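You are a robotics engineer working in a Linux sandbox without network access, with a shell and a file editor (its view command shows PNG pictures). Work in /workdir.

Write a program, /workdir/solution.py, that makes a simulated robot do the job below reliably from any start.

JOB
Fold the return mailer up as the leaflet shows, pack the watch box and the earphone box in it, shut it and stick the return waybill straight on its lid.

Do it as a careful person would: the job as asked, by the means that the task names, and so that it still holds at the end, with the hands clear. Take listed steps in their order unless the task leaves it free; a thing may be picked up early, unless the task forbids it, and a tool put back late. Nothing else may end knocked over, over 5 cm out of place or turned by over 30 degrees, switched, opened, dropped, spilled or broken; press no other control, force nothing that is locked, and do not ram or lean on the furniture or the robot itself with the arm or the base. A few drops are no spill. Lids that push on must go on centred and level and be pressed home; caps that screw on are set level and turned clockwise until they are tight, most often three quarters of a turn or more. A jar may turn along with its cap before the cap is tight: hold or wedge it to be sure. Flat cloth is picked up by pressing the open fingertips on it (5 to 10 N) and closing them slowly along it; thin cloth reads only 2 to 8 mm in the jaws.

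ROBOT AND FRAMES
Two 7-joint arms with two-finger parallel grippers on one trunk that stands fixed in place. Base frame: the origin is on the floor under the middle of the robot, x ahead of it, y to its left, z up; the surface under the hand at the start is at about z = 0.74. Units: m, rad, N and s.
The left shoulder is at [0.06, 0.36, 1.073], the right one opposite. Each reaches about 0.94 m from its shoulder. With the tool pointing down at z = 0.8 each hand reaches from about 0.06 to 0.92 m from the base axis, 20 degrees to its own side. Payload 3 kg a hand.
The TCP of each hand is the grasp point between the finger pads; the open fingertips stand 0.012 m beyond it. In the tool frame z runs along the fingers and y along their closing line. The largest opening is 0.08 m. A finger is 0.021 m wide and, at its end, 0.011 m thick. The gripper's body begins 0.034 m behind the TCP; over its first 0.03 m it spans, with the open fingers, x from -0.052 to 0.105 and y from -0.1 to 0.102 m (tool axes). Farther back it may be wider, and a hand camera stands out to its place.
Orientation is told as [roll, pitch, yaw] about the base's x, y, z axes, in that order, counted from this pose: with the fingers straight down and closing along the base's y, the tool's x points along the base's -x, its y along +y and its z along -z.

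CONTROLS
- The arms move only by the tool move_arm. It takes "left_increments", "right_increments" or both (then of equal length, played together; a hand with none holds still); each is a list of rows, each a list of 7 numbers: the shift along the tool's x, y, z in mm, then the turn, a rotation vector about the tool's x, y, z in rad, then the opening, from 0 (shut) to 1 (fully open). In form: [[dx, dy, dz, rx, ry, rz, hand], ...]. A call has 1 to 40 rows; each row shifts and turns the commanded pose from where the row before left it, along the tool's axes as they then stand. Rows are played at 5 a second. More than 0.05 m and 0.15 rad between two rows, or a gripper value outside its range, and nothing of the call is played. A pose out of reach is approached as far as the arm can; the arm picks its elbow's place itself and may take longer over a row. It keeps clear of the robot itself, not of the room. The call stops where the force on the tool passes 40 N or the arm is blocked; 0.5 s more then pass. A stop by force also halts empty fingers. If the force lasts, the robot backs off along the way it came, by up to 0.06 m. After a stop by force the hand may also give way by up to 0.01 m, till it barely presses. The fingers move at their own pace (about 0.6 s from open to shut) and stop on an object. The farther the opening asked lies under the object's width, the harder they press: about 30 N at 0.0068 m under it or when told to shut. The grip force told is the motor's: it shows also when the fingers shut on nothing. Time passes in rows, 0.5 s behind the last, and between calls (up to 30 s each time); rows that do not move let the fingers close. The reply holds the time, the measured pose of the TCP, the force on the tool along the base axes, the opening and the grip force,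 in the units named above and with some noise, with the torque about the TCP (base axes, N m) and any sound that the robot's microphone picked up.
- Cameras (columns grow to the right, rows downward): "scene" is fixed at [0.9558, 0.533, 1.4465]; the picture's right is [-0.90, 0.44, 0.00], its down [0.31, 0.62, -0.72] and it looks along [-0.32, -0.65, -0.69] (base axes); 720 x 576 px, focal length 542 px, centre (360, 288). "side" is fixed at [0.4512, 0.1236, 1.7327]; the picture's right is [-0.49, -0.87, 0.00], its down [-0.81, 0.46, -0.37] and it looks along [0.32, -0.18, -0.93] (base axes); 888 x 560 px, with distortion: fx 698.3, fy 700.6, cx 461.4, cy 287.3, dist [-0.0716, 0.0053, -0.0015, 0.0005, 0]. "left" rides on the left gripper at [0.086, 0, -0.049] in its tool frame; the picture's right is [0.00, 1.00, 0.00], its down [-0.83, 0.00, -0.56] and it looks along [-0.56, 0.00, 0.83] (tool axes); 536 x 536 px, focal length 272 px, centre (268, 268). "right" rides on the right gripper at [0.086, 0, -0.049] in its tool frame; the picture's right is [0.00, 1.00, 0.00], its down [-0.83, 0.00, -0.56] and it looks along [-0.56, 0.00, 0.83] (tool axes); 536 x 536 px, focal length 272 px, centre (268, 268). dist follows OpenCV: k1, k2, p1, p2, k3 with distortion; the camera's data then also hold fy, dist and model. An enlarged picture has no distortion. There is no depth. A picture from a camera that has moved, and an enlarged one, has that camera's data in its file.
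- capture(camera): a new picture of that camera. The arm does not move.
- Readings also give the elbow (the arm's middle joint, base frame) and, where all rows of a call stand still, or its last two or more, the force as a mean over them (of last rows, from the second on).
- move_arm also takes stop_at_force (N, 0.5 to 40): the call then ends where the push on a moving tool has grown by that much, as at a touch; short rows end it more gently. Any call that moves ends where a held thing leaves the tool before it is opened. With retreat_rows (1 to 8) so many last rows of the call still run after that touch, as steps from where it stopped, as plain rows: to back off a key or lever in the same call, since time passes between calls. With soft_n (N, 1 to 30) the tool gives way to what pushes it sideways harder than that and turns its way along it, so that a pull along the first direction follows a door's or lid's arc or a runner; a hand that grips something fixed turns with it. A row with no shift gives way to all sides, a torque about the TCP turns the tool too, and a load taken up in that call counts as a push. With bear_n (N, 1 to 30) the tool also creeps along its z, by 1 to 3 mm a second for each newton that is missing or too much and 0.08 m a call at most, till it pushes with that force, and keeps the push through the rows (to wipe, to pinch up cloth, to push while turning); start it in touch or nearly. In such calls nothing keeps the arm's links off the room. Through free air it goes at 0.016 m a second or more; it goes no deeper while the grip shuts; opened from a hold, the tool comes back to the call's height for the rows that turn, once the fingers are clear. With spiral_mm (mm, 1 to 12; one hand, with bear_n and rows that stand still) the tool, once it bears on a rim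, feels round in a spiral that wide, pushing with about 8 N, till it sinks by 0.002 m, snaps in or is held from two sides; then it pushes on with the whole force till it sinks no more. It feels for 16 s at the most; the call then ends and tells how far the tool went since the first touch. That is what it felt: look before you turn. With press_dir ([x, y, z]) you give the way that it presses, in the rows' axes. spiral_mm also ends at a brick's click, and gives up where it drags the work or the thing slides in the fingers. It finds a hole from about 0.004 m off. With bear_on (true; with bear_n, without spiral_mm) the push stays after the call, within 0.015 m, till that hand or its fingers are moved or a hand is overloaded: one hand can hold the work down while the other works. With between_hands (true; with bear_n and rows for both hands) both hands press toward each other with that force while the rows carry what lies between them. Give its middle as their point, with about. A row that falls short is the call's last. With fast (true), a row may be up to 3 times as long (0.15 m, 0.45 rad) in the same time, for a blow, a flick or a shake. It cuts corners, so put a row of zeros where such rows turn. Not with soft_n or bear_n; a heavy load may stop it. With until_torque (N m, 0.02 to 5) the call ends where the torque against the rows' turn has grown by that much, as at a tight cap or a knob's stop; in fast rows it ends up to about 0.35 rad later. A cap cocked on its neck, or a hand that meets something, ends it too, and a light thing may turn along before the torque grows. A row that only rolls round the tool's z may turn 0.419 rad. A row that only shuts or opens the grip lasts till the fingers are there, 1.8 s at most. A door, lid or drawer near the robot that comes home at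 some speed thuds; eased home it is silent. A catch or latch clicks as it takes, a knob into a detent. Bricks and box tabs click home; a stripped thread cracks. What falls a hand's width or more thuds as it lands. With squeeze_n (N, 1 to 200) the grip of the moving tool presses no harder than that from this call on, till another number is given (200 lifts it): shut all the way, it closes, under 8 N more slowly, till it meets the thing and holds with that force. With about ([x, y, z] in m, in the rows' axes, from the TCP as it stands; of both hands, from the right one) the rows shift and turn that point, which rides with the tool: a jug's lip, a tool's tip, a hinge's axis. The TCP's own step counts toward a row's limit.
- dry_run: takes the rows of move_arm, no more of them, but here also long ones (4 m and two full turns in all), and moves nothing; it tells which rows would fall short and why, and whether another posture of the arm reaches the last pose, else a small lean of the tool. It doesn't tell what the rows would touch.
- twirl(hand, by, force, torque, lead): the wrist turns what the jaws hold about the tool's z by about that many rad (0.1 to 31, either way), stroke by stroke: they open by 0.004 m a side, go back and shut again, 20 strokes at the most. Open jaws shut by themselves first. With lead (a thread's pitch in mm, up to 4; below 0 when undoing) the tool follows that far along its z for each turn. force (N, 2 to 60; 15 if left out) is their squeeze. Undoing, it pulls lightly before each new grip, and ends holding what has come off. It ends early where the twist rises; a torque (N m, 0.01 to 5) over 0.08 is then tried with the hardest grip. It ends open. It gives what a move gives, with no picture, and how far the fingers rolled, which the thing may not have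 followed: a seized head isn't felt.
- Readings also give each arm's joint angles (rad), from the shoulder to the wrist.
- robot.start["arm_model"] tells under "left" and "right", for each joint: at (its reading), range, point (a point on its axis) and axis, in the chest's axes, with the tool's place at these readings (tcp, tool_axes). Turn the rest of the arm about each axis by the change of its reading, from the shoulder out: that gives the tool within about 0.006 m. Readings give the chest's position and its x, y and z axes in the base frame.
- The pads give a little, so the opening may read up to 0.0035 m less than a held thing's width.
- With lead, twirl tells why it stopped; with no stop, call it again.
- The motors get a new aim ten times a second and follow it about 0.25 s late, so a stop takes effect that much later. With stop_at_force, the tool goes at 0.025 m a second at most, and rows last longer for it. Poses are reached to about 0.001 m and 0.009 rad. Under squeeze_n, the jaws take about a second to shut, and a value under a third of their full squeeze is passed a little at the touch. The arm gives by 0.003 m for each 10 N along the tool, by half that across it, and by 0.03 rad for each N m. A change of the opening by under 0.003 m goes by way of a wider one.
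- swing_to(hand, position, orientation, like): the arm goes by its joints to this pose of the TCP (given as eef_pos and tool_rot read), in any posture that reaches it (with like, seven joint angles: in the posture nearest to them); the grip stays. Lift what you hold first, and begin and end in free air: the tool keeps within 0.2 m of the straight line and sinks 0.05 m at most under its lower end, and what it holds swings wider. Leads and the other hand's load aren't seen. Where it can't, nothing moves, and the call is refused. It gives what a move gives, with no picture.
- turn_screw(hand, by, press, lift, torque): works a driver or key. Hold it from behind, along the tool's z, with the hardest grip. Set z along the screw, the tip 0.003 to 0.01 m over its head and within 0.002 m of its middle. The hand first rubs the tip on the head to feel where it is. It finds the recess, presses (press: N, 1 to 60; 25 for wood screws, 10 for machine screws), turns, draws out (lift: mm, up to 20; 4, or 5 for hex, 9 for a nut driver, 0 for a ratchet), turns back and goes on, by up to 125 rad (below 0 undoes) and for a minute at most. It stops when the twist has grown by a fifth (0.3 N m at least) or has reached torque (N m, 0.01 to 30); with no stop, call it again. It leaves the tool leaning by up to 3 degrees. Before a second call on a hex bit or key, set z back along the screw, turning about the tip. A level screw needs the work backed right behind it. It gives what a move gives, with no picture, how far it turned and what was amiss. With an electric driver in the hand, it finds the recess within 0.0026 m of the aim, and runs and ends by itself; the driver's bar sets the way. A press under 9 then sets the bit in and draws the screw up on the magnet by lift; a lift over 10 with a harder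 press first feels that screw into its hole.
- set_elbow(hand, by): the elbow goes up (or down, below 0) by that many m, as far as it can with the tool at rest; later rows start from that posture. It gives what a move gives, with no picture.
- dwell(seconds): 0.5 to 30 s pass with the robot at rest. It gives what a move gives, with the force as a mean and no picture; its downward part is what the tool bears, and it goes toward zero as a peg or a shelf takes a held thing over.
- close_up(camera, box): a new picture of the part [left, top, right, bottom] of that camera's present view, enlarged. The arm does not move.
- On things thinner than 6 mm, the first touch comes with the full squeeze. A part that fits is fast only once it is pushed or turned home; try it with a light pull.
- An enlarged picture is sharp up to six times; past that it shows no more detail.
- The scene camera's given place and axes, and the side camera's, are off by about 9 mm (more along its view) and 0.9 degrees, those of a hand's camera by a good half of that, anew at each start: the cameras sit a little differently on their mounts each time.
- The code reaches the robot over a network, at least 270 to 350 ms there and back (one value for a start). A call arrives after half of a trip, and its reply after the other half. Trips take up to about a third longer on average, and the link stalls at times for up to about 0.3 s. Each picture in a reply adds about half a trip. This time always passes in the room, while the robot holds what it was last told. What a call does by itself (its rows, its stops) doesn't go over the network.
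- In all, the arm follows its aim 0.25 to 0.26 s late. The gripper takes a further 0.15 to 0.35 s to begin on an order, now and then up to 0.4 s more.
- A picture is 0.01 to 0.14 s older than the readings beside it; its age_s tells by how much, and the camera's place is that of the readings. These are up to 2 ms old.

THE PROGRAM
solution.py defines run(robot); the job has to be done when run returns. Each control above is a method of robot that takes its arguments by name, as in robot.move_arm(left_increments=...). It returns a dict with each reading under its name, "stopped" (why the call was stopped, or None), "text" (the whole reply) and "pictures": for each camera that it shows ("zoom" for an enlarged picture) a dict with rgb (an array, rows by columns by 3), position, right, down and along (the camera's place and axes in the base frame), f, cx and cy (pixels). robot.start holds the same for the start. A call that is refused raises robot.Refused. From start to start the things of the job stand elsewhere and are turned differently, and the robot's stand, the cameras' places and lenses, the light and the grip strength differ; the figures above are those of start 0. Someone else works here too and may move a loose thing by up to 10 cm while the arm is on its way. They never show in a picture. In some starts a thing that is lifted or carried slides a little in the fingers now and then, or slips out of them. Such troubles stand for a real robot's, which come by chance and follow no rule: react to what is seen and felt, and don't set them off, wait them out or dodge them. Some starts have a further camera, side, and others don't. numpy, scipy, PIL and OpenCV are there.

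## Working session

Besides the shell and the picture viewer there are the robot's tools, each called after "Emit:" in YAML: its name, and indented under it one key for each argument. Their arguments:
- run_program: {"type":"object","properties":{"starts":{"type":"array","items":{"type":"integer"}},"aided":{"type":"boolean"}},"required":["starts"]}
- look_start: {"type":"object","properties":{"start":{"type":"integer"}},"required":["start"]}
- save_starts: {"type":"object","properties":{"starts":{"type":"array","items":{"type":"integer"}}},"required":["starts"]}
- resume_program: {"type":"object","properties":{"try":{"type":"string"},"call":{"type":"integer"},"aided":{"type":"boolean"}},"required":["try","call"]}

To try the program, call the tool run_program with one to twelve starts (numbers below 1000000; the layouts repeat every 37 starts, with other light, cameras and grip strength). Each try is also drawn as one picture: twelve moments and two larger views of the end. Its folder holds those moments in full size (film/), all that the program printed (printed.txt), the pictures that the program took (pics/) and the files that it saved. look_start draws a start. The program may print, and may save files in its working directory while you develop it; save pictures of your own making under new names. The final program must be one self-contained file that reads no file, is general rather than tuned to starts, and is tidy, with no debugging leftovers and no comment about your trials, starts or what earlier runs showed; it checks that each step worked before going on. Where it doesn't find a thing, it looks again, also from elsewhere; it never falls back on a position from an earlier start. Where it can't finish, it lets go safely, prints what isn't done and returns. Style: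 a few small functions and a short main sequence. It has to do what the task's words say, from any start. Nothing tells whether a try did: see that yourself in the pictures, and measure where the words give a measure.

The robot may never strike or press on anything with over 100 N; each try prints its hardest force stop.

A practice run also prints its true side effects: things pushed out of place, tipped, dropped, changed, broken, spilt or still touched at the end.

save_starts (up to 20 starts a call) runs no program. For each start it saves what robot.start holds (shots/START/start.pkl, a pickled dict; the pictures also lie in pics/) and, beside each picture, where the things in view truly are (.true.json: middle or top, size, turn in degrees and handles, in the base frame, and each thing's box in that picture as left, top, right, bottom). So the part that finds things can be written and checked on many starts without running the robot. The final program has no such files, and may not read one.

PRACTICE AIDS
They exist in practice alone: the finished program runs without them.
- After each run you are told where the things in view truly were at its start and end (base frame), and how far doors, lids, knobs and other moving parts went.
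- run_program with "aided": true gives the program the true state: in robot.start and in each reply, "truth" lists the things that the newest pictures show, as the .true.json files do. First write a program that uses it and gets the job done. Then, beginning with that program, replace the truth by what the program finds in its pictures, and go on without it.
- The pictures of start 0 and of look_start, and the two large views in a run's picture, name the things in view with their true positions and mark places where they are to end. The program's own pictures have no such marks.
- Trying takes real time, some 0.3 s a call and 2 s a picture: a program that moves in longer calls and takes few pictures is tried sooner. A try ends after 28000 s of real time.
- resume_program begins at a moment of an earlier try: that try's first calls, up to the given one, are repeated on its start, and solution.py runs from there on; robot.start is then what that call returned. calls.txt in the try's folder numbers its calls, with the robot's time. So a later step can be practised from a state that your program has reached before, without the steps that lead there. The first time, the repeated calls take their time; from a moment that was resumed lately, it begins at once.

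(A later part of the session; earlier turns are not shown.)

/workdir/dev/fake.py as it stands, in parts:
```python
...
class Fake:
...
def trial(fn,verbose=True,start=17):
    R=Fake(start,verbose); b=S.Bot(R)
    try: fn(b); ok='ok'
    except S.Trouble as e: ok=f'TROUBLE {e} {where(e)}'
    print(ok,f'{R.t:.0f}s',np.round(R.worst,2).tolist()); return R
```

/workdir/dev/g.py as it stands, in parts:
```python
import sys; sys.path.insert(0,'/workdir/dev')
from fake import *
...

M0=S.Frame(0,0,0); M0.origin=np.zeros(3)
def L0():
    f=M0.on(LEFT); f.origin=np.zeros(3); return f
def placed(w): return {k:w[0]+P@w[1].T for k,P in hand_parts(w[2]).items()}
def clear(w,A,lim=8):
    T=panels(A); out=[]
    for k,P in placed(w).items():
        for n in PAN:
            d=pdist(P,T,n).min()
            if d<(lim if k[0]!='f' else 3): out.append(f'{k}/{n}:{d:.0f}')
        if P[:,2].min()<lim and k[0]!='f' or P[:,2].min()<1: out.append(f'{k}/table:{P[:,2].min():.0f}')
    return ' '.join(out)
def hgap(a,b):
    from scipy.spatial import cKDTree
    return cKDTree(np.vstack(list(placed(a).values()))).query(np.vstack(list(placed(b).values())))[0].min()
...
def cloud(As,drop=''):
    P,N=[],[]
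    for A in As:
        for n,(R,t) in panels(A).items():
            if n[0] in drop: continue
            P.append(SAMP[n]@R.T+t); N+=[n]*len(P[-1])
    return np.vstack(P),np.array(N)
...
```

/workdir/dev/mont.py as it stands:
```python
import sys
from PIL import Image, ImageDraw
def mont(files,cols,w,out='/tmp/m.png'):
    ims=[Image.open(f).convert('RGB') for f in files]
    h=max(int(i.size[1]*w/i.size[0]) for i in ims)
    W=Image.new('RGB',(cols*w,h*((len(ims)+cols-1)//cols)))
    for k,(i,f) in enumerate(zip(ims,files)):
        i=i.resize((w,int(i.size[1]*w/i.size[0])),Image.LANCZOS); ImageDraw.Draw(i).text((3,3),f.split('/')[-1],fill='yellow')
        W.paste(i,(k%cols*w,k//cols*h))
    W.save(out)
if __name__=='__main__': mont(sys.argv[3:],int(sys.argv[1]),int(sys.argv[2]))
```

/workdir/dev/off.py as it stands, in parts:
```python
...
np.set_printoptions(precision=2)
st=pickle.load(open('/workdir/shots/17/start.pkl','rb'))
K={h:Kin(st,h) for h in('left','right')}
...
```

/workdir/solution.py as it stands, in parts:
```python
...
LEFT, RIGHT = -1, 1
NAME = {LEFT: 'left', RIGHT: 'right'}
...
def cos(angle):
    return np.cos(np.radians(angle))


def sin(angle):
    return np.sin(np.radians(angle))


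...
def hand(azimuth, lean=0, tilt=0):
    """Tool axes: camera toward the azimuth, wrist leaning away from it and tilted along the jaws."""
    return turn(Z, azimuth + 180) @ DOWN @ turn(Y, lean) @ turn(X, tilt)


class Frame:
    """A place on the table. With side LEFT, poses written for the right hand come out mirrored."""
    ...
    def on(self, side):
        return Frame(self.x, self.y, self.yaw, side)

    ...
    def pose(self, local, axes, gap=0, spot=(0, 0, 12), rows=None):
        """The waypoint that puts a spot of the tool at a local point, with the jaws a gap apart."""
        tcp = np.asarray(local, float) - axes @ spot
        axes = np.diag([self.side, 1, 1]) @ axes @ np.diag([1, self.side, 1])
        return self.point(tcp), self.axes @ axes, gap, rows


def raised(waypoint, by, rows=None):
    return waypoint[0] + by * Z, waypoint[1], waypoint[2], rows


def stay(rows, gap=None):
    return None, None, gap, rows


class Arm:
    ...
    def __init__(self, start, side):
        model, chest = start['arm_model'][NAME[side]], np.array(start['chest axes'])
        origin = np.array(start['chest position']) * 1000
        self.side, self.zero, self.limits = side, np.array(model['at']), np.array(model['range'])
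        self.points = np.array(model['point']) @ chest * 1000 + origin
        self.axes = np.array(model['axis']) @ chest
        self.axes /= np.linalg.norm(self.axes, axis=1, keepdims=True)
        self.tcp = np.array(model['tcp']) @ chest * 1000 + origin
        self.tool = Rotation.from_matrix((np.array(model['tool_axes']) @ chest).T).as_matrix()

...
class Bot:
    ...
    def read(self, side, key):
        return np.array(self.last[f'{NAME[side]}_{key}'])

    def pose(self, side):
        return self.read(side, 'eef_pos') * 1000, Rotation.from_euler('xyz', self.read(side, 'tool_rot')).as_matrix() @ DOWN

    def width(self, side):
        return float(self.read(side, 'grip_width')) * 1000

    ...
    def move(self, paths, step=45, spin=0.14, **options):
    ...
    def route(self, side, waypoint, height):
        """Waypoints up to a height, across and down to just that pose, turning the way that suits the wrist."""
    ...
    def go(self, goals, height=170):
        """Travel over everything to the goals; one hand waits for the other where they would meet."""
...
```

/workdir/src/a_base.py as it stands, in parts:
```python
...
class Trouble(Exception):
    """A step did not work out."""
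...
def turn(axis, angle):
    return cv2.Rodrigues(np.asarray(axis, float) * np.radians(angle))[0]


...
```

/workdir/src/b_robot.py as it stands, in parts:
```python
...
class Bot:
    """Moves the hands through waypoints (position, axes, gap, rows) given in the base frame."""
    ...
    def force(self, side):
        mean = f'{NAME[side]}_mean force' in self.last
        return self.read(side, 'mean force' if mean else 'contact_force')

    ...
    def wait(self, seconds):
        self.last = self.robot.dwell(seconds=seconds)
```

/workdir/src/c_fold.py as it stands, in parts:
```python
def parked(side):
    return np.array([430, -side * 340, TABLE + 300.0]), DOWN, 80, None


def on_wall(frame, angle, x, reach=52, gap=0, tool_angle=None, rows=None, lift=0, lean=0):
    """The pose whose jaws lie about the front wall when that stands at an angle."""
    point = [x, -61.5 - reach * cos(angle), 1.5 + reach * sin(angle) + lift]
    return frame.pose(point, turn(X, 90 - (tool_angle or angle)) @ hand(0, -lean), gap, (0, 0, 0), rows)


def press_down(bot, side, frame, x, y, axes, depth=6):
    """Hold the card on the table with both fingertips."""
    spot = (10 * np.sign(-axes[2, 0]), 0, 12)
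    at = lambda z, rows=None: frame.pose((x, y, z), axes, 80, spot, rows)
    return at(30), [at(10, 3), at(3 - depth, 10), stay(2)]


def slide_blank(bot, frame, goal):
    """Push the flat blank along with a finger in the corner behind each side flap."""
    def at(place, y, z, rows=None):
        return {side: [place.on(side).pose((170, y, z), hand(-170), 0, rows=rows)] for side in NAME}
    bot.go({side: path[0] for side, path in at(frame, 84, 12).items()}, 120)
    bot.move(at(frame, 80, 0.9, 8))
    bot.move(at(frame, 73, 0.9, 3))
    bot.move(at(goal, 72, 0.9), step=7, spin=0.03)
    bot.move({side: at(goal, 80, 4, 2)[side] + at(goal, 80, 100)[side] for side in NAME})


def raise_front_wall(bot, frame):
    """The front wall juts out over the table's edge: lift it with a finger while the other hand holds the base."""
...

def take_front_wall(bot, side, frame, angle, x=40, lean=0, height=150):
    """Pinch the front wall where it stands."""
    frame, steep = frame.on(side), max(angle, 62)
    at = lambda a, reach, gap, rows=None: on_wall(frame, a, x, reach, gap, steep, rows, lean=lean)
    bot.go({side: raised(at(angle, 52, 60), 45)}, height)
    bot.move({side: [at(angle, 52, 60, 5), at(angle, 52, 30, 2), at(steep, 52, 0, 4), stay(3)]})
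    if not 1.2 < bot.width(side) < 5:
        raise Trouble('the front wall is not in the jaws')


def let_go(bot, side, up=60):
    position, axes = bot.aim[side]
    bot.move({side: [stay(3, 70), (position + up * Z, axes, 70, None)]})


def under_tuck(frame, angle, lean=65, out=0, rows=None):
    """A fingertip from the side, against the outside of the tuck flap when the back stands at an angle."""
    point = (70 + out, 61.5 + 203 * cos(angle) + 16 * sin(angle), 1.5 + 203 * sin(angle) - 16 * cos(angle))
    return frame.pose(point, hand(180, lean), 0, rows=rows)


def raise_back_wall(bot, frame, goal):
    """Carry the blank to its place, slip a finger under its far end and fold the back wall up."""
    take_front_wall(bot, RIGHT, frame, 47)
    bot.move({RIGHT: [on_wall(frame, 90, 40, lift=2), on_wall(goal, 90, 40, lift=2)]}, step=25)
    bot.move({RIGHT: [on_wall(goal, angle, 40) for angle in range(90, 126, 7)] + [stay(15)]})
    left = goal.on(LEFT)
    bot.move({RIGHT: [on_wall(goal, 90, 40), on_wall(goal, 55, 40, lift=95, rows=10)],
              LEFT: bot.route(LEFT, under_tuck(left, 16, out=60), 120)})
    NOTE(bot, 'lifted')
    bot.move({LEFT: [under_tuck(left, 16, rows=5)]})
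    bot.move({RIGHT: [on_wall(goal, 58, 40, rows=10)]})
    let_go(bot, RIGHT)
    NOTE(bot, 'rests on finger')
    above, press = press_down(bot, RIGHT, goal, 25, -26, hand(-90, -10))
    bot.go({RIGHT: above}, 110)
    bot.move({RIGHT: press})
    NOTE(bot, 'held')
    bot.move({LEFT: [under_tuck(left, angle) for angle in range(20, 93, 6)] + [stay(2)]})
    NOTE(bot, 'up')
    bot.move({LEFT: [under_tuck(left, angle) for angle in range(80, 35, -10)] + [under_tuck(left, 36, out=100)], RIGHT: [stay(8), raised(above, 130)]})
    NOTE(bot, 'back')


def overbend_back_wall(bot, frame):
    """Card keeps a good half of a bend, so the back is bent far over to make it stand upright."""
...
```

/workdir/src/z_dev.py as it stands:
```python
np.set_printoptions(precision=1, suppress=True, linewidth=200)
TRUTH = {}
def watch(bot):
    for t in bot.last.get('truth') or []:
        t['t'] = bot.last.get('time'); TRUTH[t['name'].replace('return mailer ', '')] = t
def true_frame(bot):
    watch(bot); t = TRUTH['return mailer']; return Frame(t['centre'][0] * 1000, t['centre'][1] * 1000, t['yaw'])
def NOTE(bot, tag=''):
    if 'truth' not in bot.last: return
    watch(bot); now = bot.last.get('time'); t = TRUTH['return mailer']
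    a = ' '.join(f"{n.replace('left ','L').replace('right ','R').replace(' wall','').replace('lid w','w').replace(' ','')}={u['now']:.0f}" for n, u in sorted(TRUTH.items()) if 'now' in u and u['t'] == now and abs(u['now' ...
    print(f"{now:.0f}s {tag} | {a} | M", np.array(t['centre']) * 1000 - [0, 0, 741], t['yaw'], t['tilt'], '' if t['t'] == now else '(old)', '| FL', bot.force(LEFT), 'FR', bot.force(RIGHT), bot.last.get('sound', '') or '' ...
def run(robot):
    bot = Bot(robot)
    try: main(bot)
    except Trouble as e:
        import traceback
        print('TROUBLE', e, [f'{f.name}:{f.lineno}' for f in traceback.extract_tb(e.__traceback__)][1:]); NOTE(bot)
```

```bash
cd /workdir; python3 - <<'E'
import pickle
s=open('src/c_fold.py').read()
s=s.replace('''    def at(place, y, z, rows=None):
        return {side: [place.on(side).pose((170, y, z), hand(-170), 0, rows=rows)] for side in NAME}''','''    def at(place, y, z, rows=None, x=172):
        return {side: [place.on(side).pose((x, y, z), hand(-170), 0, rows=rows)] for side in NAME}''')
s=s.replace("at(goal, 80, 4, 2)[side] + at(goal, 80, 100)[side]","at(goal, 80, 2, 3, 182)[side] + at(goal, 80, 100, x=182)[side]")
s=s.replace("on_wall(goal, 55, 40, lift=95, rows=10)","on_wall(goal, 65, 40, lift=10), on_wall(goal, 37, 40, lift=95, rows=10)")
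s=s.replace("bot.move({RIGHT: [on_wall(goal, 58, 40, rows=10)]})","bot.move({RIGHT: [on_wall(goal, 48, 40, lift=45, rows=5), on_wall(goal, 65, 40, rows=6)]})")
s+='''

def hold_front(frame, side, angle, lift=0, rows=None):
    return on_wall(frame.on(side), angle, 55, lift=lift, lean=10, rows=rows)


def fold_ears(bot, side, frame):
    """Push the front ear in with the back of a finger, then hook the back ear from under the lid's wing."""
    frame = frame.on(side)

    def front(angle):
        point = (100 + 42 * cos(angle) + 11 * sin(angle), -61.5 + 42 * sin(angle) - 11 * cos(angle), 38)
        return frame.pose(point, hand(-90, -10), 80, (0, 45, 12))

    def back(angle, out=0):
        part = max(angle, 0) / 110
        point = (100 + out + 40 * cos(angle) + 3 * sin(angle), 61.5 - 40 * sin(angle) + 3 * cos(angle), 40)
        gap = 80 - 35 * part
        return frame.pose(point, hand(185 - 27 * part, 48 + 12 * part, -12 + 22 * part), gap, (0, gap / 2, 8))

    bot.go({side: raised(front(-25), 50)}, 120)
    bot.move({side: [front(angle) for angle in range(-25, 141, 11)] + [stay(8)]})
    NOTE(bot, 'front ear bent')
    bot.move({side: [front(angle) for angle in range(125, 50, -18)] + [raised(front(55), 55)]})
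    bot.go({side: back(-22, 70)}, 100)
    NOTE(bot, 'front ear')
    bot.move({side: [back(-22, 35)] + [back(angle) for angle in range(-22, 111, 11)] + [stay(8)]})
    NOTE(bot, 'back ear bent', 1)
    bot.move({side: [back(angle) for angle in range(95, 30, -15)] + [back(35, 80)]})
    NOTE(bot, 'back ear', 1)


def raise_side_wall(bot, side, frame):
    """The other hand lifts the mailer by its front wall so that a finger gets under the side flap."""
    def under(angle, out=0, rows=None):
        slope = max(angle, 42)
        edge = np.array([103.3 + 130 * cos(angle) + 1.5 * sin(angle), -5, 1.5 + 130 * sin(angle) - 1.5 * cos(angle)])
        axes = hand(180 - 25 * max(angle - 30, 0) / 60, 48)
        return frame.on(side).pose(edge - 20 * np.array([cos(slope), 0, sin(slope)]) + out * X, axes, 0, (10, 0, 12), rows)
    bot.move({side: bot.route(side, under(18, 55), 60)})
    bot.move({-side: [hold_front(frame, -side, 70), hold_front(frame, -side, 55, 65, 8), stay(2)]})
    NOTE(bot, 'lifted', 1)
    bot.move({side: [under(18, rows=5)]})
    bot.move({-side: [hold_front(frame, -side, 72, rows=10)]})
    NOTE(bot, 'on finger')
    bot.move({side: [under(angle) for angle in range(22, 95, 4)] + [stay(4)]})
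    NOTE(bot, 'flap up', 1)
    bot.move({side: [under(angle) for angle in range(85, 35, -9)] + [under(40, 50)], -side: [hold_front(frame, -side, 90, rows=6)]})
    NOTE(bot, 'flap')


def roll_side_wall(bot, side, frame):
    """One finger wraps the flap over and down, the other backs the outer wall; a squeeze sets the tabs."""
    def finger(x, z, gap=80, tilt=-12, rows=None):
        return frame.on(side).pose((x, -8, z), hand(-90, -6, tilt), gap, (0, gap / 2, 12), rows)
    upright = [finger(116 + 112 * cos(angle), 1.5 + 112 * sin(angle)) for angle in range(36, 91, 6)]
    over = [finger(100 + 42 * cos(angle) + 13 * sin(angle), 66 + 44 * sin(angle)) for angle in range(100, 181, 10)]
    down = [finger(95 - 37 * cos(angle), 65 - 37 * sin(angle), gap, tilt, 2)
            for angle, gap, tilt in ((10, 60, -12), (20, 48, -12), (35, 42, -10), (50, 35, -7), (65, 27, -4), (78, 19, 0))]
    bot.go({side: raised(upright[0], 30)}, 110)
    bot.move({side: upright + over + [stay(2)]})
    NOTE(bot, 'over', 1)
    bot.move({side: down + [stay(2)]})
    NOTE(bot, 'down', 1)
    bot.move({side: [finger(96.5, 28, 7, 0, 4), stay(3)]})
    NOTE(bot, 'squeezed')
    print(bot.width(side), bot.last['text'][-300:])
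    bot.move({side: [finger(80, 28, 40, 0, 3), finger(80, 120, 40, 0)]})
    NOTE(bot, 'done', 1)
'''
open('src/c_fold.py','w').write(s)
st=pickle.load(open('shots/17/start.pkl','rb'))
z=open('src/z_dev.py').read()
z=z.replace("def NOTE(bot, tag=''):\n    if 'truth' not in bot.last: return","PIC = 1\ndef NOTE(bot, tag='', pic=0):\n    if 'truth' not in bot.last: return\n    if pic and PIC: snap(bot)")
z=z.replace("def run(robot):\n","ARM17 = "+repr(st['arm_model'])+'''
def snap(bot, cams=('scene', 'side')):
    watch(bot); c = np.array(TRUTH['return mailer']['centre']) + [0, 0, .05]
    for cam in cams:
        if cam not in CAM:
            try: CAM[cam] = bot.robot.capture(camera=cam)['pictures'][cam]
            except Exception: continue
        p = CAM[cam]; d = c - p['position']; z = d @ p['along']; u, v, r = p['cx'] + p['f'] * (d @ p['right']) / z, p['cy'] + p['f'] * (d @ p['down']) / z, p['f'] * .24 / z
        h, w = p['rgb'].shape[:2]
        bot.robot.close_up(camera=cam, box=[int(max(0, u - r)), int(max(0, v - r * .75)), int(min(w, u + r)), int(min(h, v + r * .75))])
CAM = {}
def run(robot):
    robot.start.setdefault('arm_model', ARM17)
''')
open('src/z_dev.py','w').write(z)
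E
cat > src/m.py <<'E'
def main(bot, first=0):
    M = true_frame(bot); edge = Frame(345 + 92, -30, -90); W = Frame(480, -30, -90)
    slide_blank(bot, M, edge); NOTE(bot, 'slid')
    raise_front_wall(bot, edge); NOTE(bot, 'front')
    raise_back_wall(bot, edge, W)
    overbend_back_wall(bot, W)
E
./mk; cat > /tmp/t.py <<'E'
import sys; sys.path.insert(0,'/workdir/dev')
from fake import *
from solution import *
def seq(M,E,W):
    def f(bot):
        edge=S.Frame(E+92,W.y,-90)
        S.slide_blank(bot,M,edge); S.raise_front_wall(bot,edge); S.raise_back_wall(bot,edge,W); S.overbend_back_wall(bot,W)
        for side in (LEFT,RIGHT):
            bot.go({side:parked(side)},200)
            take_front_wall(bot,-side,W,60,55,10,200); bot.move({-side:[hold_front(W,-side,90)]})
            fold_ears(bot,side,W); raise_side_wall(bot,side,W); roll_side_wall(bot,side,W); let_go(bot,-side)
    return f
Fake.reply0=Fake.reply; Fake.reply=lambda s:dict(s.reply0(),text='')
R=trial(seq(S.Frame(496,-49,-85),345,S.Frame(480,-30,-90)),1)
E
python3 /tmp/t.py
```

```text
44s raise_back_wall:300>take_front_wall:281 room (0.13, 'r4') clear 267 fast 0.4 [-0.0, -0.5, 0.1, 2.7, 0.1, 1.0, 0.0] [0.1, 0.2, 0.7, 2.7, -1.7, 0.4, 0.8]
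122s take_front_wall:281 room (0.11, 'r6') clear 193 fast 0.64 [-0.6, -0.6, 0.6, 2.6, 0.4, 1.1, -0.3] [-1.4, -0.5, 2.1, 2.8, -0.5, -0.5, -0.3]
TROUBLE the arms cannot make this move take_front_wall:282 122s [0.11, 21.14]
```

Emit:
run_program:
  starts: [17]
  aided: true

```text
start 17: the program ran to its end; ended at 117 s after 28 calls; force stops 0; side effects: none; picture: runs/025_start17/film.png
truly, at the start (base frame, m): return mailer middle [0.496, -0.049, 0.741], turned -85.0 degrees; watch box middle [0.57, 0.255, 0.749], turned -16.0 degrees; return mailer inside top [0.5, -0.049, 0.743], turned -85.0 degrees; earphone box middle [0.752, 0.164, 0.749], turned -120.0 degrees; return waybill middle [0.515, -0.358, 0.815], turned -88.0 degrees; return mailer left back ear middle [0.576, 0.086, 0.741], turned to 0.0 degrees (shut 90.0, open 0.0); return mailer left lid wing middle [0.67, 0.083, 0.741], turned to 0.0 degrees (shut 90.0, open 0.0); return mailer left inner wall middle [0.477, 0.154, 0.741], turned to 0.0 degrees (shut 90.0, open 0.0); return mailer left wall top middle [0.48, 0.12, 0.741], turned to 0.0 degrees (shut 90.0, open 0.0); return mailer left outer wall middle [0.484, 0.086, 0.741], turned to 0.0 degrees (shut 90.0, open 0.0); label feeder middle [0.547, -0.357, 0.777], turned -88.0 degrees; return mailer right inner wall middle [0.514, -0.252, 0.741], turned to 0.0 degrees (shut 90.0, open 0.0); return mailer right wall top middle [0.511, -0.218, 0.741], turned to 0.0 degrees (shut 90.0, open 0.0); return mailer lid middle [0.68, -0.032, 0.741], turned to -0.0 degrees (shut 90.0, open 0.0); return mailer right outer wall middle [0.508, -0.183, 0.741], turned to 0.0 degrees (shut 90.0, open 0.0); return mailer back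 wall middle [0.589, -0.04, 0.741], turned to -0.0 degrees (shut 90.0, open 0.0)
truly, at the end (base frame, m): return mailer middle [0.485, -0.037, 0.742], turned -91.0 degrees; watch box middle [0.57, 0.255, 0.749], turned -16.0 degrees; return mailer inside top [0.489, -0.037, 0.743], turned -91.0 degrees; earphone box middle [0.754, 0.132, 0.749], turned -120.0 degrees; return waybill middle [0.515, -0.358, 0.815], turned -88.0 degrees; return mailer left front ear middle [0.413, 0.092, 0.769], turned to -0.2 degrees (shut 90.0, open 0.0); return mailer left inner wall middle [0.489, 0.167, 0.742], turned to 0.4 degrees (shut 90.0, open 0.0); return mailer left wall top middle [0.489, 0.133, 0.742], turned to -0.4 degrees (shut 90.0, open 0.0); return mailer left outer wall middle [0.488, 0.098, 0.742], turned to 0.0 degrees (shut 90.0, open 0.0); return mailer left back ear middle [0.579, 0.088, 0.742], turned to 1.3 degrees (shut 90.0, open 0.0); return mailer right back ear middle [0.574, -0.167, 0.742], turned to 0.1 degrees (shut 90.0, open 0.0); label feeder middle [0.547, -0.357, 0.777], turned -88.0 degrees; return mailer right lid wing middle [0.668, -0.157, 0.742], turned to 0.0 degrees (shut 90.0, open 0.0); return mailer right inner wall middle [0.481, -0.241, 0.742], turned to -0.0 degrees (shut 90.0, open 0.0); return mailer right wall top middle [0.481, -0.207, 0.742], turned to 0.0 degrees (shut 90.0, open 0.0); return mailer right outer wall middle [0.482, -0.172, 0.742], turned to 0.0 degrees (shut 90.0, open 0.0)
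truly, parts that move: return mailer left back ear turns from 90 (shut) to 0 (open) degrees: 0 at the start, 0 to 1.3 on the way, 1.3 at the end; return mailer left lid wing turns from 90 (shut) to 0 (open) degrees: 0 at the start, 0 to 1.4 on the way, 1.3 at the end; return mailer left inner wall turns from 90 (shut) to 0 (open) degrees: 0 at the start, 0 to 1.3 on the way, 0.4 at the end; return mailer left wall top turns from 90 (shut) to 0 (open) degrees: 0 at the start, -0.4 to 1.2 on the way, -0.4 at the end; return mailer left outer wall turns from 90 (shut) to 0 (open) degrees: 0 at the start, 0 to 0.8 on the way, 0 at the end; return mailer right inner wall turns from 90 (shut) to 0 (open) degrees: 0 at the start, 0 to 0 on the way, -0 at the end; return mailer right wall top turns from 90 (shut) to 0 (open) degrees: 0 at the start, 0 to 0.1 on the way, 0 at the end; return mailer lid turns from 90 (shut) to 0 (open) degrees: -0 at the start, -0 to 0.3 on the way, 0 at the end
13s slid |  | M [435. -33.   1.] -90.0 0  | FL [0.1 0.3 0.3] FR [0.2 0.6 0.5] 
41s front | front=42 | M [438. -35.   0.] -90.0 0  | FL [ 0.3 -0.5 -1.5] FR [-0.3 -0.9 -0.5] 
62s lifted | front=34 | M [483. -37.  88.] -90.0 4  | FL [-0.7 -0.5  4.9] FR [ 0.1  0.5 -0.5] 
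70s rests on finger | front=64 | M [484. -37.   1.] -91.0 0  | FL [-0.9 -0.2  0.1] FR [ 0.5  0.4 -0.4] 
78s held | front=64 | M [484. -37.   0.] -91.0 0  | FL [ 0.1 -0.4 -0.1] FR [-4.9 -4.1 18.6] 
82s up | front=64 | M [485. -37.   0.] -91.0 0  | FL [-0.9 -0.3  0.2] FR [-4.7 -3.8 18.8] 
86s back | front=64 | M [484. -37.   1.] -91.0 0  | FL [0.3 0.1 0.7] FR [-0.7  0.8 -0.3] 
103s over | front=64 | M [485. -37.   1.] -91.0 0  | FL [-4.6  3.9 16.7] FR [ 0.4 -0.  -0.1] 
116s back |  | M [485. -37.   1.] -91.0 0  | FL [-0.5  0.2 -0.8] FR [ 0.2 -0.2 -0.6]
```

```bash
cd /workdir; ls runs/025_start17/film; python3 dev/mont.py 2 640 runs/025_start17/film/06* runs/025_start17/film/07*
```

```text
00_0s.png
01_7s.png
02_23s.png
03_31s.png
04_38s.png
05_52s.png
06_62s.png
07_79s.png
08_86s.png
09_94s.png
10_112s.png
11_117s.png
```

View /tmp/m.png

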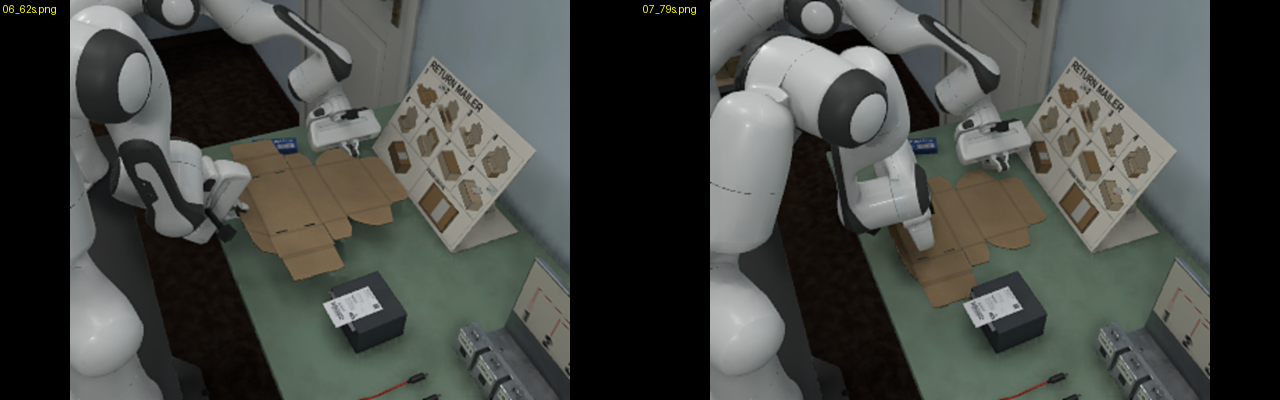

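```bash
cd /workdir; python3 - <<'E'
s=open('src/c_fold.py').read()
a=s.index('def under_tuck'); b=s.index('def hold_front')
s=s[:a]+'''def carry_blank(bot, frame, goal):
    """Draw the blank to its working place by the front wall and bend that wall well over."""
    take_front_wall(bot, RIGHT, frame, 45, 55, 10)
    bot.move({RIGHT: [hold_front(frame, RIGHT, 80, 2), hold_front(goal, RIGHT, 80, 2)]}, step=25)
    bot.move({RIGHT: [hold_front(goal, RIGHT, angle) for angle in range(90, 126, 7)] + [stay(25), hold_front(goal, RIGHT, 75)]})


def raise_back_wall(bot, frame):
    """One hand pins the back wall to the table while the other swings the base up by the front wall."""
    def swung(angle):
        lift = np.array([0, 123 - 123 * cos(angle), 123 * sin(angle)])
        position, axes, gap, _ = hold_front(frame, RIGHT, 75 + 0.5 * angle)
        return position + frame.axes @ lift, axes, gap, None
    at = lambda z, rows=None: frame.on(LEFT).pose((75, 92, z), hand(90, -22), 0, (10, 0, 12), rows)
    bot.go({LEFT: at(30)}, 130)
    bot.move({LEFT: [at(10, 3), at(-3, 10), stay(2)]})
    NOTE(bot, 'pinned')
    bot.move({RIGHT: [swung(angle) for angle in range(5, 96, 5)] + [stay(3)]})
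    NOTE(bot, 'swung', 1)
    bot.move({RIGHT: [swung(angle) for angle in range(85, 44, -8)]})
    bot.move({LEFT: [at(12, 3), frame.on(LEFT).pose((220, 120, 30), hand(90, -22), 0, (10, 0, 12))]})
    bot.move({RIGHT: [swung(angle) for angle in range(40, -1, -8)] + [hold_front(frame, RIGHT, 66)]})
    let_go(bot, RIGHT)
    NOTE(bot, 'back', 1)


def overbend_back_wall(bot, frame):
    """Card keeps a good half of a bend, so the back is bent far over to make it stand upright."""
    def behind(angle, reach=218):
        point = (20, 61.5 + reach * cos(angle), 1.5 + reach * sin(angle))
        return frame.pose(point, hand(-90, 5), 0, (10, 0, 12))
    above, press = press_down(bot, LEFT, frame.on(LEFT), 200, 0, hand(0, -15))
    bot.go({LEFT: above, RIGHT: frame.pose((20, 290, 200), hand(-90, 5))}, 250)
    bot.move({LEFT: press, RIGHT: [behind(32, 262), behind(36, 240)]})
    NOTE(bot, 'behind', 1)
    bot.move({RIGHT: [behind(angle) for angle in range(45, 156, 5)] + [stay(2)]})
    NOTE(bot, 'over', 1)
    bot.wait(8)
    bot.move({RIGHT: [behind(angle) for angle in range(145, 70, -10)] + [behind(75, 280)]})
    bot.move({LEFT: [raised(above, 130)]})
    NOTE(bot, 'back', 1)


'''+s[b:]
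open('src/c_fold.py','w').write(s)
z=open('src/z_dev.py').read()
z=z.replace("bot.last.get('sound', '') or '')","bot.last.get('sound', '') or '', *([bot.read(s, 'joint angles') for s in NAME] if JOINTS else []))").replace("PIC = 1\n","PIC = 1; JOINTS = 1\n")
z=z.replace("    bot = Bot(robot)\n","    bot = Bot(robot)\n    for s in NAME:\n        if bot.width(s) < 6: bot.gap[s] = 0\n")
open('src/z_dev.py','w').write(z)
E
cat > src/m.py <<'E'
def main(bot, first=0):
    edge = Frame(345 + 92, -30, -90); W = Frame(480, -30, -90)
    #slide_blank(bot, true_frame(bot), edge); NOTE(bot, 'slid')
    #raise_front_wall(bot, edge); NOTE(bot, 'front')
    carry_blank(bot, true_frame(bot), W)
    raise_back_wall(bot, W)
    overbend_back_wall(bot, W)
E
./mk; sed -i 's/S.raise_back_wall(bot,edge,W)/S.carry_blank(bot,edge,W); S.raise_back_wall(bot,W)/' /tmp/t.py; python3 /tmp/t.py
cat > /tmp/a.py <<'E'
exec(open('/workdir/dev/g.py').read())
L=L0().pose((75,92,3),hand(90,-22),0,(10,0,12))
for b in (0,45,70,95,100):
    p,ax,g,_=hold_front(M0,RIGHT,75+.5*b); w=(p+[0,123-123*cos(b),123*sin(b)],ax,g)
    # view from the base: undo the swing
    Q=turn(X,b); piv=np.array([0,61.5,1.5]); f=lambda w:(piv+Q@(w[0]-piv),Q@w[1],w[2])
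    A={'front':75-.5*b,'back':b}; P=cloud([A]); 
    print(b,hgap(L,w),[x for x in clear(f(L),A,15).split() if 'table' not in x],[x for x in clear(f(w),A,15).split() if 'table' not in x])
E
python3 /tmp/a.py; grep -n "" runs/025_start17/calls.txt | sed -n 8,12p
```

```text
44s carry_blank:294>take_front_wall:281 room (0.01, 'r6') clear 274 fast 0.4 [-0.0, -0.5, 0.1, 2.7, 0.1, 1.0, 0.0] [-1.1, -0.7, 1.9, 2.9, -0.7, -0.6, 0.1]
TROUBLE the arms cannot make this move carry_blank:294>take_front_wall:282 44s [0.01, 21.14]
0 535.4766919324256 ['f+/back:0', 'f-/back:0', 'cam/lid:12', 'cam/Lwing:12'] []
45 595.4132293513403 ['f+/back:0', 'f-/back:0', 'cam/lid:12', 'cam/Lwing:12'] []
70 606.6622936990204 ['f+/back:0', 'f-/back:0', 'cam/lid:12', 'cam/Lwing:12'] []
95 591.4778933960224 ['f+/back:0', 'f-/back:0', 'body/base:11', 'body/Louter:11', 'body/Ltop:11', 'body/Linner:11', 'block/base:0', 'block/front:8', 'block/Lfear:12', 'block/Louter:8', 'cam/lid:12', 'cam/Lwing:12', 'wrist/base:13', 'wrist/front:0', 'wrist/Lfear:1', 'wrist/Louter:15'] []
100 585.4953107547205 ['f+/back:0', 'f-/back:0', 'body/base:4', 'body/front:11', 'body/Lfear:11', 'body/Louter:4', 'body/Ltop:4', 'body/Linner:4', 'block/base:0', 'block/front:10', 'block/Lfear:14', 'block/Louter:8', 'cam/lid:12', 'cam/Lwing:12', 'wrist/base:10', 'wrist/front:0', 'wrist/Lfear:0', 'wrist/Louter:8'] []
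8:8 30.8 s move_arm
9:9 37.3 s move_arm
10:10 41.1 s move_arm
11:11 45.5 s move_arm
12:12 50.0 s move_arm
```

```bash
cd /workdir; python3 - <<'E'
s=open('src/c_fold.py').read()
a=s.index('def take_front_wall'); b=s.index('def let_go')
s=s[:a]+'''def take_front_wall(bot, side, frame, angle, height=150):
    """Pinch the front wall where it stands."""
    around = on_wall(frame.on(side), max(angle, 52), 55, 50, 64, 80, 5, lean=10)
    bot.go({side: raised(around, 45)}, height)
    bot.move({side: [around, hold_front(frame, side, 80, rows=6), stay(3)]})
    if not 1.2 < bot.width(side) < 5:
        raise Trouble('the front wall is not in the jaws')


'''+s[b:]
s=s.replace('''    take_front_wall(bot, RIGHT, frame, 45, 55, 10)
''','''    take_front_wall(bot, RIGHT, frame, 45)
''')
s=s.replace('''    bot.move({RIGHT: [hold_front(goal, RIGHT, angle) for angle in range(90, 126, 7)] + [stay(25), hold_front(goal, RIGHT, 75)]})
''','')
s=s.replace("75 + 0.5 * angle","80 + 0.38 * angle").replace("(75, 92, z)","(75, 98, z)").replace("range(5, 96, 5)] + [stay(3)]","range(5, 91, 5)] + [stay(3)]").replace("range(85, 44, -8)","range(82, 44, -9)")
s=s.replace("+ [hold_front(frame, RIGHT, 66)]})\n    let_go(bot, RIGHT)","})\n    NOTE(bot, 'down', 1)\n    bot.move({RIGHT: [hold_front(frame, RIGHT, angle) for angle in range(90, 126, 7)] + [stay(25), hold_front(frame, RIGHT, 72)]})\n    let_go(bot, RIGHT)")
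open('src/c_fold.py','w').write(s)
s=open('src/a_base.py').read()
open('src/a_base.py','w').write(s)
g=open('dev/g.py').read()
g=g[:g.index('M0=S.Frame')]+'''class F0(S.Frame):
    def __init__(s,side=RIGHT): S.Frame.__init__(s,0,0,0,side); s.origin=np.zeros(3)
    def on(s,side): return F0(side)
M0=F0()
def L0(): return F0(LEFT)
'''+g[g.index('def placed'):]
open('dev/g.py','w').write(g)
E
./mk; sed -i 's/take_front_wall(bot,-side,W,60,55,10,200)/take_front_wall(bot,-side,W,60,200)/' /tmp/t.py; python3 /tmp/t.py
sed -i 's/75+.5\*b/80+.38*b/; s/75-.5\*b/80-.62*b/; s/(75,92,3)/(75,98,3)/; s/70,95,100/70,90/' /tmp/a.py; python3 /tmp/a.py
```

```text
44s carry_blank:293>take_front_wall:280 room (0.13, 'r4') clear 259 fast 0.4 [-0.0, -0.5, 0.1, 2.7, 0.1, 1.0, 0.0] [0.7, 0.1, 0.0, 2.9, -0.0, -0.1, -0.8]
64s raise_back_wall:307 room (0.36, 'r4') clear 10 fast 0.15 [0.4, 0.8, 0.1, 1.7, 0.1, 1.0, -2.7] [-0.1, 0.5, 0.6, 1.9, 0.1, 1.1, -1.1]
66s raise_back_wall:309 room (0.61, 'r4') clear 10 fast 0.13 [0.4, 0.8, 0.1, 1.7, 0.1, 1.0, -2.7] [-0.2, 0.2, 0.7, 2.4, 0.1, 0.6, -1.1]
79s raise_back_wall:313 room (0.24, 'r6') clear 162 fast 0.5 [0.3, 0.7, 0.0, 1.8, 0.1, 1.0, -2.9] [1.1, 0.4, -0.4, 2.7, -0.3, -0.3, -0.6]
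87s overbend_back_wall:324 room (0.26, 'r4') clear 56 fast 0.4 [0.3, 0.4, 0.2, 2.5, 0.8, 0.2, -1.9] [0.7, 1.1, -0.8, 0.7, 0.7, 1.5, 0.2]
TROUBLE the arms cannot make this move take_front_wall:280 113s [0.13, 10.27]
0 71.0211809252156 ['f+/back:0', 'f-/back:0', 'cam/lid:12', 'cam/Lwing:12'] ['f+/front:0', 'f-/front:0']
45 52.02735920627385 ['f+/back:0', 'f-/back:0', 'cam/lid:12', 'cam/Lwing:12'] ['f+/front:0', 'f-/front:0']
70 61.86263551644717 ['f+/back:0', 'f-/back:0', 'cam/lid:12', 'cam/Lwing:12'] ['f+/front:0', 'f-/front:0']
90 45.91743929786463 ['f+/back:0', 'f-/back:0', 'block/base:0', 'block/Louter:8', 'cam/lid:12', 'cam/Lwing:12'] ['f+/front:0', 'f-/front:0']
```

```bash
cd /workdir; sed -i 's/(75, 98, z)/(75, 104, z)/; s/range(5, 91, 5)\] + \[stay(3)\]/range(4, 89, 4)] + [stay(3)]/' src/c_fold.py; ./mk
```

```text
(no output)
```

Emit:
resume_program:
  try: "025_start17"
  call: 10
  aided: true

```text
start 17: the program ran to its end; ended at 49 s after 2 calls; force stops 0; side effects: return box front is still touched; picture: runs/026_start17/film.png
truly, at the start (base frame, m): return mailer middle [0.496, -0.049, 0.741], turned -85.0 degrees; watch box middle [0.57, 0.255, 0.749], turned -16.0 degrees; return mailer inside top [0.5, -0.049, 0.743], turned -85.0 degrees; earphone box middle [0.752, 0.164, 0.749], turned -120.0 degrees; return waybill middle [0.515, -0.358, 0.815], turned -88.0 degrees; return mailer left back ear middle [0.576, 0.086, 0.741], turned to 0.0 degrees (shut 90.0, open 0.0); return mailer left lid wing middle [0.67, 0.083, 0.741], turned to 0.0 degrees (shut 90.0, open 0.0); return mailer left inner wall middle [0.477, 0.154, 0.741], turned to 0.0 degrees (shut 90.0, open 0.0); return mailer left wall top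 middle [0.48, 0.12, 0.741], turned to 0.0 degrees (shut 90.0, open 0.0); return mailer left outer wall middle [0.484, 0.086, 0.741], turned to 0.0 degrees (shut 90.0, open 0.0); label feeder middle [0.547, -0.357, 0.777], turned -88.0 degrees; return mailer right inner wall middle [0.514, -0.252, 0.741], turned to 0.0 degrees (shut 90.0, open 0.0); return mailer right wall top middle [0.511, -0.218, 0.741], turned to 0.0 degrees (shut 90.0, open 0.0); return mailer lid middle [0.68, -0.032, 0.741], turned to -0.0 degrees (shut 90.0, open 0.0); return mailer right outer wall middle [0.508, -0.183, 0.741], turned to 0.0 degrees (shut 90.0, open 0.0); return mailer back wall middle [0.589, -0.04, 0.741], turned to -0.0 degrees (shut 90.0, open 0.0)
truly, at the end (base frame, m): return mailer middle [0.468, -0.037, 0.741], turned -91.0 degrees; watch box middle [0.57, 0.255, 0.749], turned -16.0 degrees; return mailer inside top [0.472, -0.037, 0.743], turned -91.0 degrees; earphone box middle [0.752, 0.164, 0.749], turned -120.0 degrees; return waybill middle [0.515, -0.358, 0.815], turned -88.0 degrees; return mailer front wall middle [0.387, -0.036, 0.766], turned to 50.6 degrees (shut 90.0, open 0.0); return mailer right front ear middle [0.386, -0.164, 0.765], turned to 0.0 degrees (shut 90.0, open 0.0); return mailer right outer wall middle [0.467, -0.172, 0.742], turned to 0.5 degrees (shut 90.0, open 0.0); return mailer right wall top middle [0.466, -0.207, 0.742], turned to 0.0 degrees (shut 90.0, open 0.0); return mailer left front ear middle [0.389, 0.091, 0.765], turned to 0.0 degrees (shut 90.0, open 0.0); return mailer right inner wall middle [0.466, -0.241, 0.742], turned to -0.0 degrees (shut 90.0, open 0.0); return mailer back wall middle [0.561, -0.038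, 0.742], turned to -0.0 degrees (shut 90.0, open 0.0); return mailer right back ear middle [0.558, -0.165, 0.742], turned to 0.2 degrees (shut 90.0, open 0.0); return mailer left outer wall middle [0.47, 0.098, 0.742], turned to 0.0 degrees (shut 90.0, open 0.0); return mailer left wall top middle [0.47, 0.133, 0.742], turned to 0.0 degrees (shut 90.0, open 0.0); return mailer left back ear middle [0.561, 0.089, 0.742], turned to 0.1 degrees (shut 90.0, open 0.0)
truly, parts that move: return mailer left back ear turns from 90 (shut) to 0 (open) degrees: 0 at the start, 0 to 0.1 on the way, 0.1 at the end; return mailer left lid wing turns from 90 (shut) to 0 (open) degrees: 0 at the start, 0 to 0 on the way, 0 at the end; return mailer left inner wall turns from 90 (shut) to 0 (open) degrees: 0 at the start, 0 to 0 on the way, 0 at the end; return mailer left wall top turns from 90 (shut) to 0 (open) degrees: 0 at the start, 0 to 0 on the way, 0 at the end; return mailer left outer wall turns from 90 (shut) to 0 (open) degrees: 0 at the start, 0 to 0 on the way, 0 at the end; return mailer right inner wall turns from 90 (shut) to 0 (open) degrees: 0 at the start, 0 to 0 on the way, -0 at the end; return mailer right wall top turns from 90 (shut) to 0 (open) degrees: 0 at the start, 0 to 0.1 on the way, 0 at the end; return mailer lid turns from 90 (shut) to 0 (open) degrees: -0 at the start, -0 to -0 on the way, -0 at the end
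TROUBLE the front wall is not in the jaws ['main:440', 'carry_blank:293', 'take_front_wall:283']
48s  | front=51 | M [468. -37.   0.] -91.0 0  | FL [-0.3 -0.1  0. ] FR [-1.5 -0.5  4.7]  [ 0.1 -0.5 -0.   2.7 -0.   1.   0.1] [ 0.6  0.3  0.1  2.8  0.2 -0.2 -1. ]
```

```bash
cd /workdir; ls runs/026_start17/film; cat runs/026_start17/calls.txt | tail -4; python3 dev/mont.py 3 500 $(ls runs/026_start17/film/*| tail -6)
```

```text
00_0s.png
01_7s.png
02_7s.png
03_13s.png
04_23s.png
05_23s.png
06_30s.png
07_30s.png
08_37s.png
09_45s.png
10_45s.png
11_49s.png
9 36.6 s move_arm
10 40.2 s move_arm
11 44.9 s move_arm
12 48.5 s move_arm
```

View /tmp/m.png

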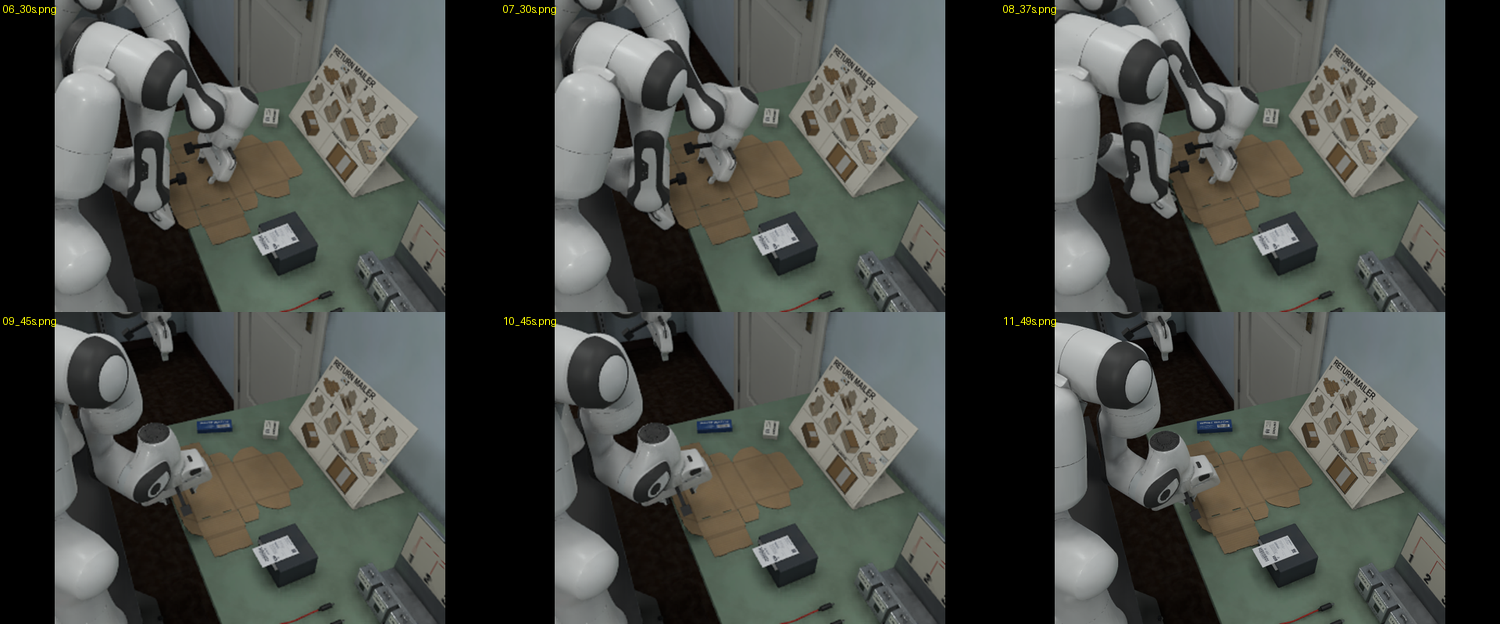

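```bash
cd /workdir; python3 - <<'E'
s=open('src/c_fold.py').read()
a=s.index('def on_wall'); b=s.index('def press_down')
s=s[:a]+'''def hold_front(frame, side, angle, lift=0, rows=None, gap=0, out=0):
    """The pose whose jaws lie about the front wall when that stands at an angle."""
    point = [55, -61.5 - 45 * cos(angle) - out, 1.5 + 45 * sin(angle) + lift]
    return frame.on(side).pose(point, turn(X, 90 - angle) @ hand(0, -5), gap, (0, 0, 0), rows)


'''+s[b:]
a=s.index('def hold_front(frame, side, angle, lift=0, rows=None):'); b=s.index('def fold_ears')
s=s[:a]+s[b:]
s=s.replace("around = on_wall(frame.on(side), max(angle, 52), 55, 50, 64, 80, 5, lean=10)","around = hold_front(frame, side, 80, -3, 5, 64, 48 * cos(angle) - 8)")
s=s.replace("[around, hold_front(frame, side, 80, rows=6), stay(3)]","[around, hold_front(frame, side, 80, -2, 6), stay(4), hold_front(frame, side, 80)]")
s=s.replace("range(90, 126, 7)] + [stay(25)","range(89, 125, 7)] + [stay(25)")
open('src/c_fold.py','w').write(s)
z=open('src/z_dev.py').read()
z=z.replace("'FR', bot.force(RIGHT),","'FR', bot.force(RIGHT), f'w {bot.width(LEFT):.1f} {bot.width(RIGHT):.1f}',")
open('src/z_dev.py','w').write(z)
E
./mk; python3 /tmp/t.py
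```

```text
44s carry_blank:293>take_front_wall:280 room (0.13, 'r4') clear 256 fast 0.53 [-0.0, -0.5, 0.1, 2.7, 0.1, 1.0, 0.0] [0.4, 0.1, 0.2, 2.8, -0.9, 0.1, -0.1]
66s raise_back_wall:307 room (0.45, 'r4') clear 6 fast 0.14 [0.4, 0.8, 0.1, 1.6, 0.1, 1.0, -2.7] [-0.3, 0.6, 0.8, 1.9, -0.2, 1.2, -1.0]
67s raise_back_wall:309 room (0.64, 'r4') clear 6 fast 0.13 [0.4, 0.8, 0.1, 1.6, 0.1, 1.0, -2.7] [-0.4, 0.3, 0.9, 2.4, -0.2, 0.6, -0.9]
80s raise_back_wall:313 room (0.48, 'r4') clear 150 fast 0.96 [0.2, 0.7, 0.0, 1.8, 0.1, 1.0, -2.9] [0.9, 0.4, -0.4, 2.4, -1.9, -0.1, 0.9]
82s raise_back_wall:314>let_go:288 room (0.38, 'r4') clear 192 fast 0.58 [0.2, 0.7, 0.0, 1.8, 0.1, 1.0, -2.9] [0.9, 0.2, -0.4, 2.7, -1.1, 0.0, 0.0]
88s overbend_back_wall:324 room (0.29, 'r4') clear 82 fast 0.4 [0.3, 0.4, 0.2, 2.5, 0.8, 0.2, -1.9] [0.5, 1.0, -0.3, 0.8, 0.3, 1.4, 0.3]
126s fold_ears:349 room (0.17, 'l4') clear 92 fast 0.44 [-0.3, 0.1, 0.7, 2.8, -0.8, 0.2, 1.2] [0.4, 0.4, 0.2, 2.6, 0.0, 0.2, -1.0]
TROUBLE the arms cannot make this move raise_side_wall:374 156s [0.13, 5.62]
```

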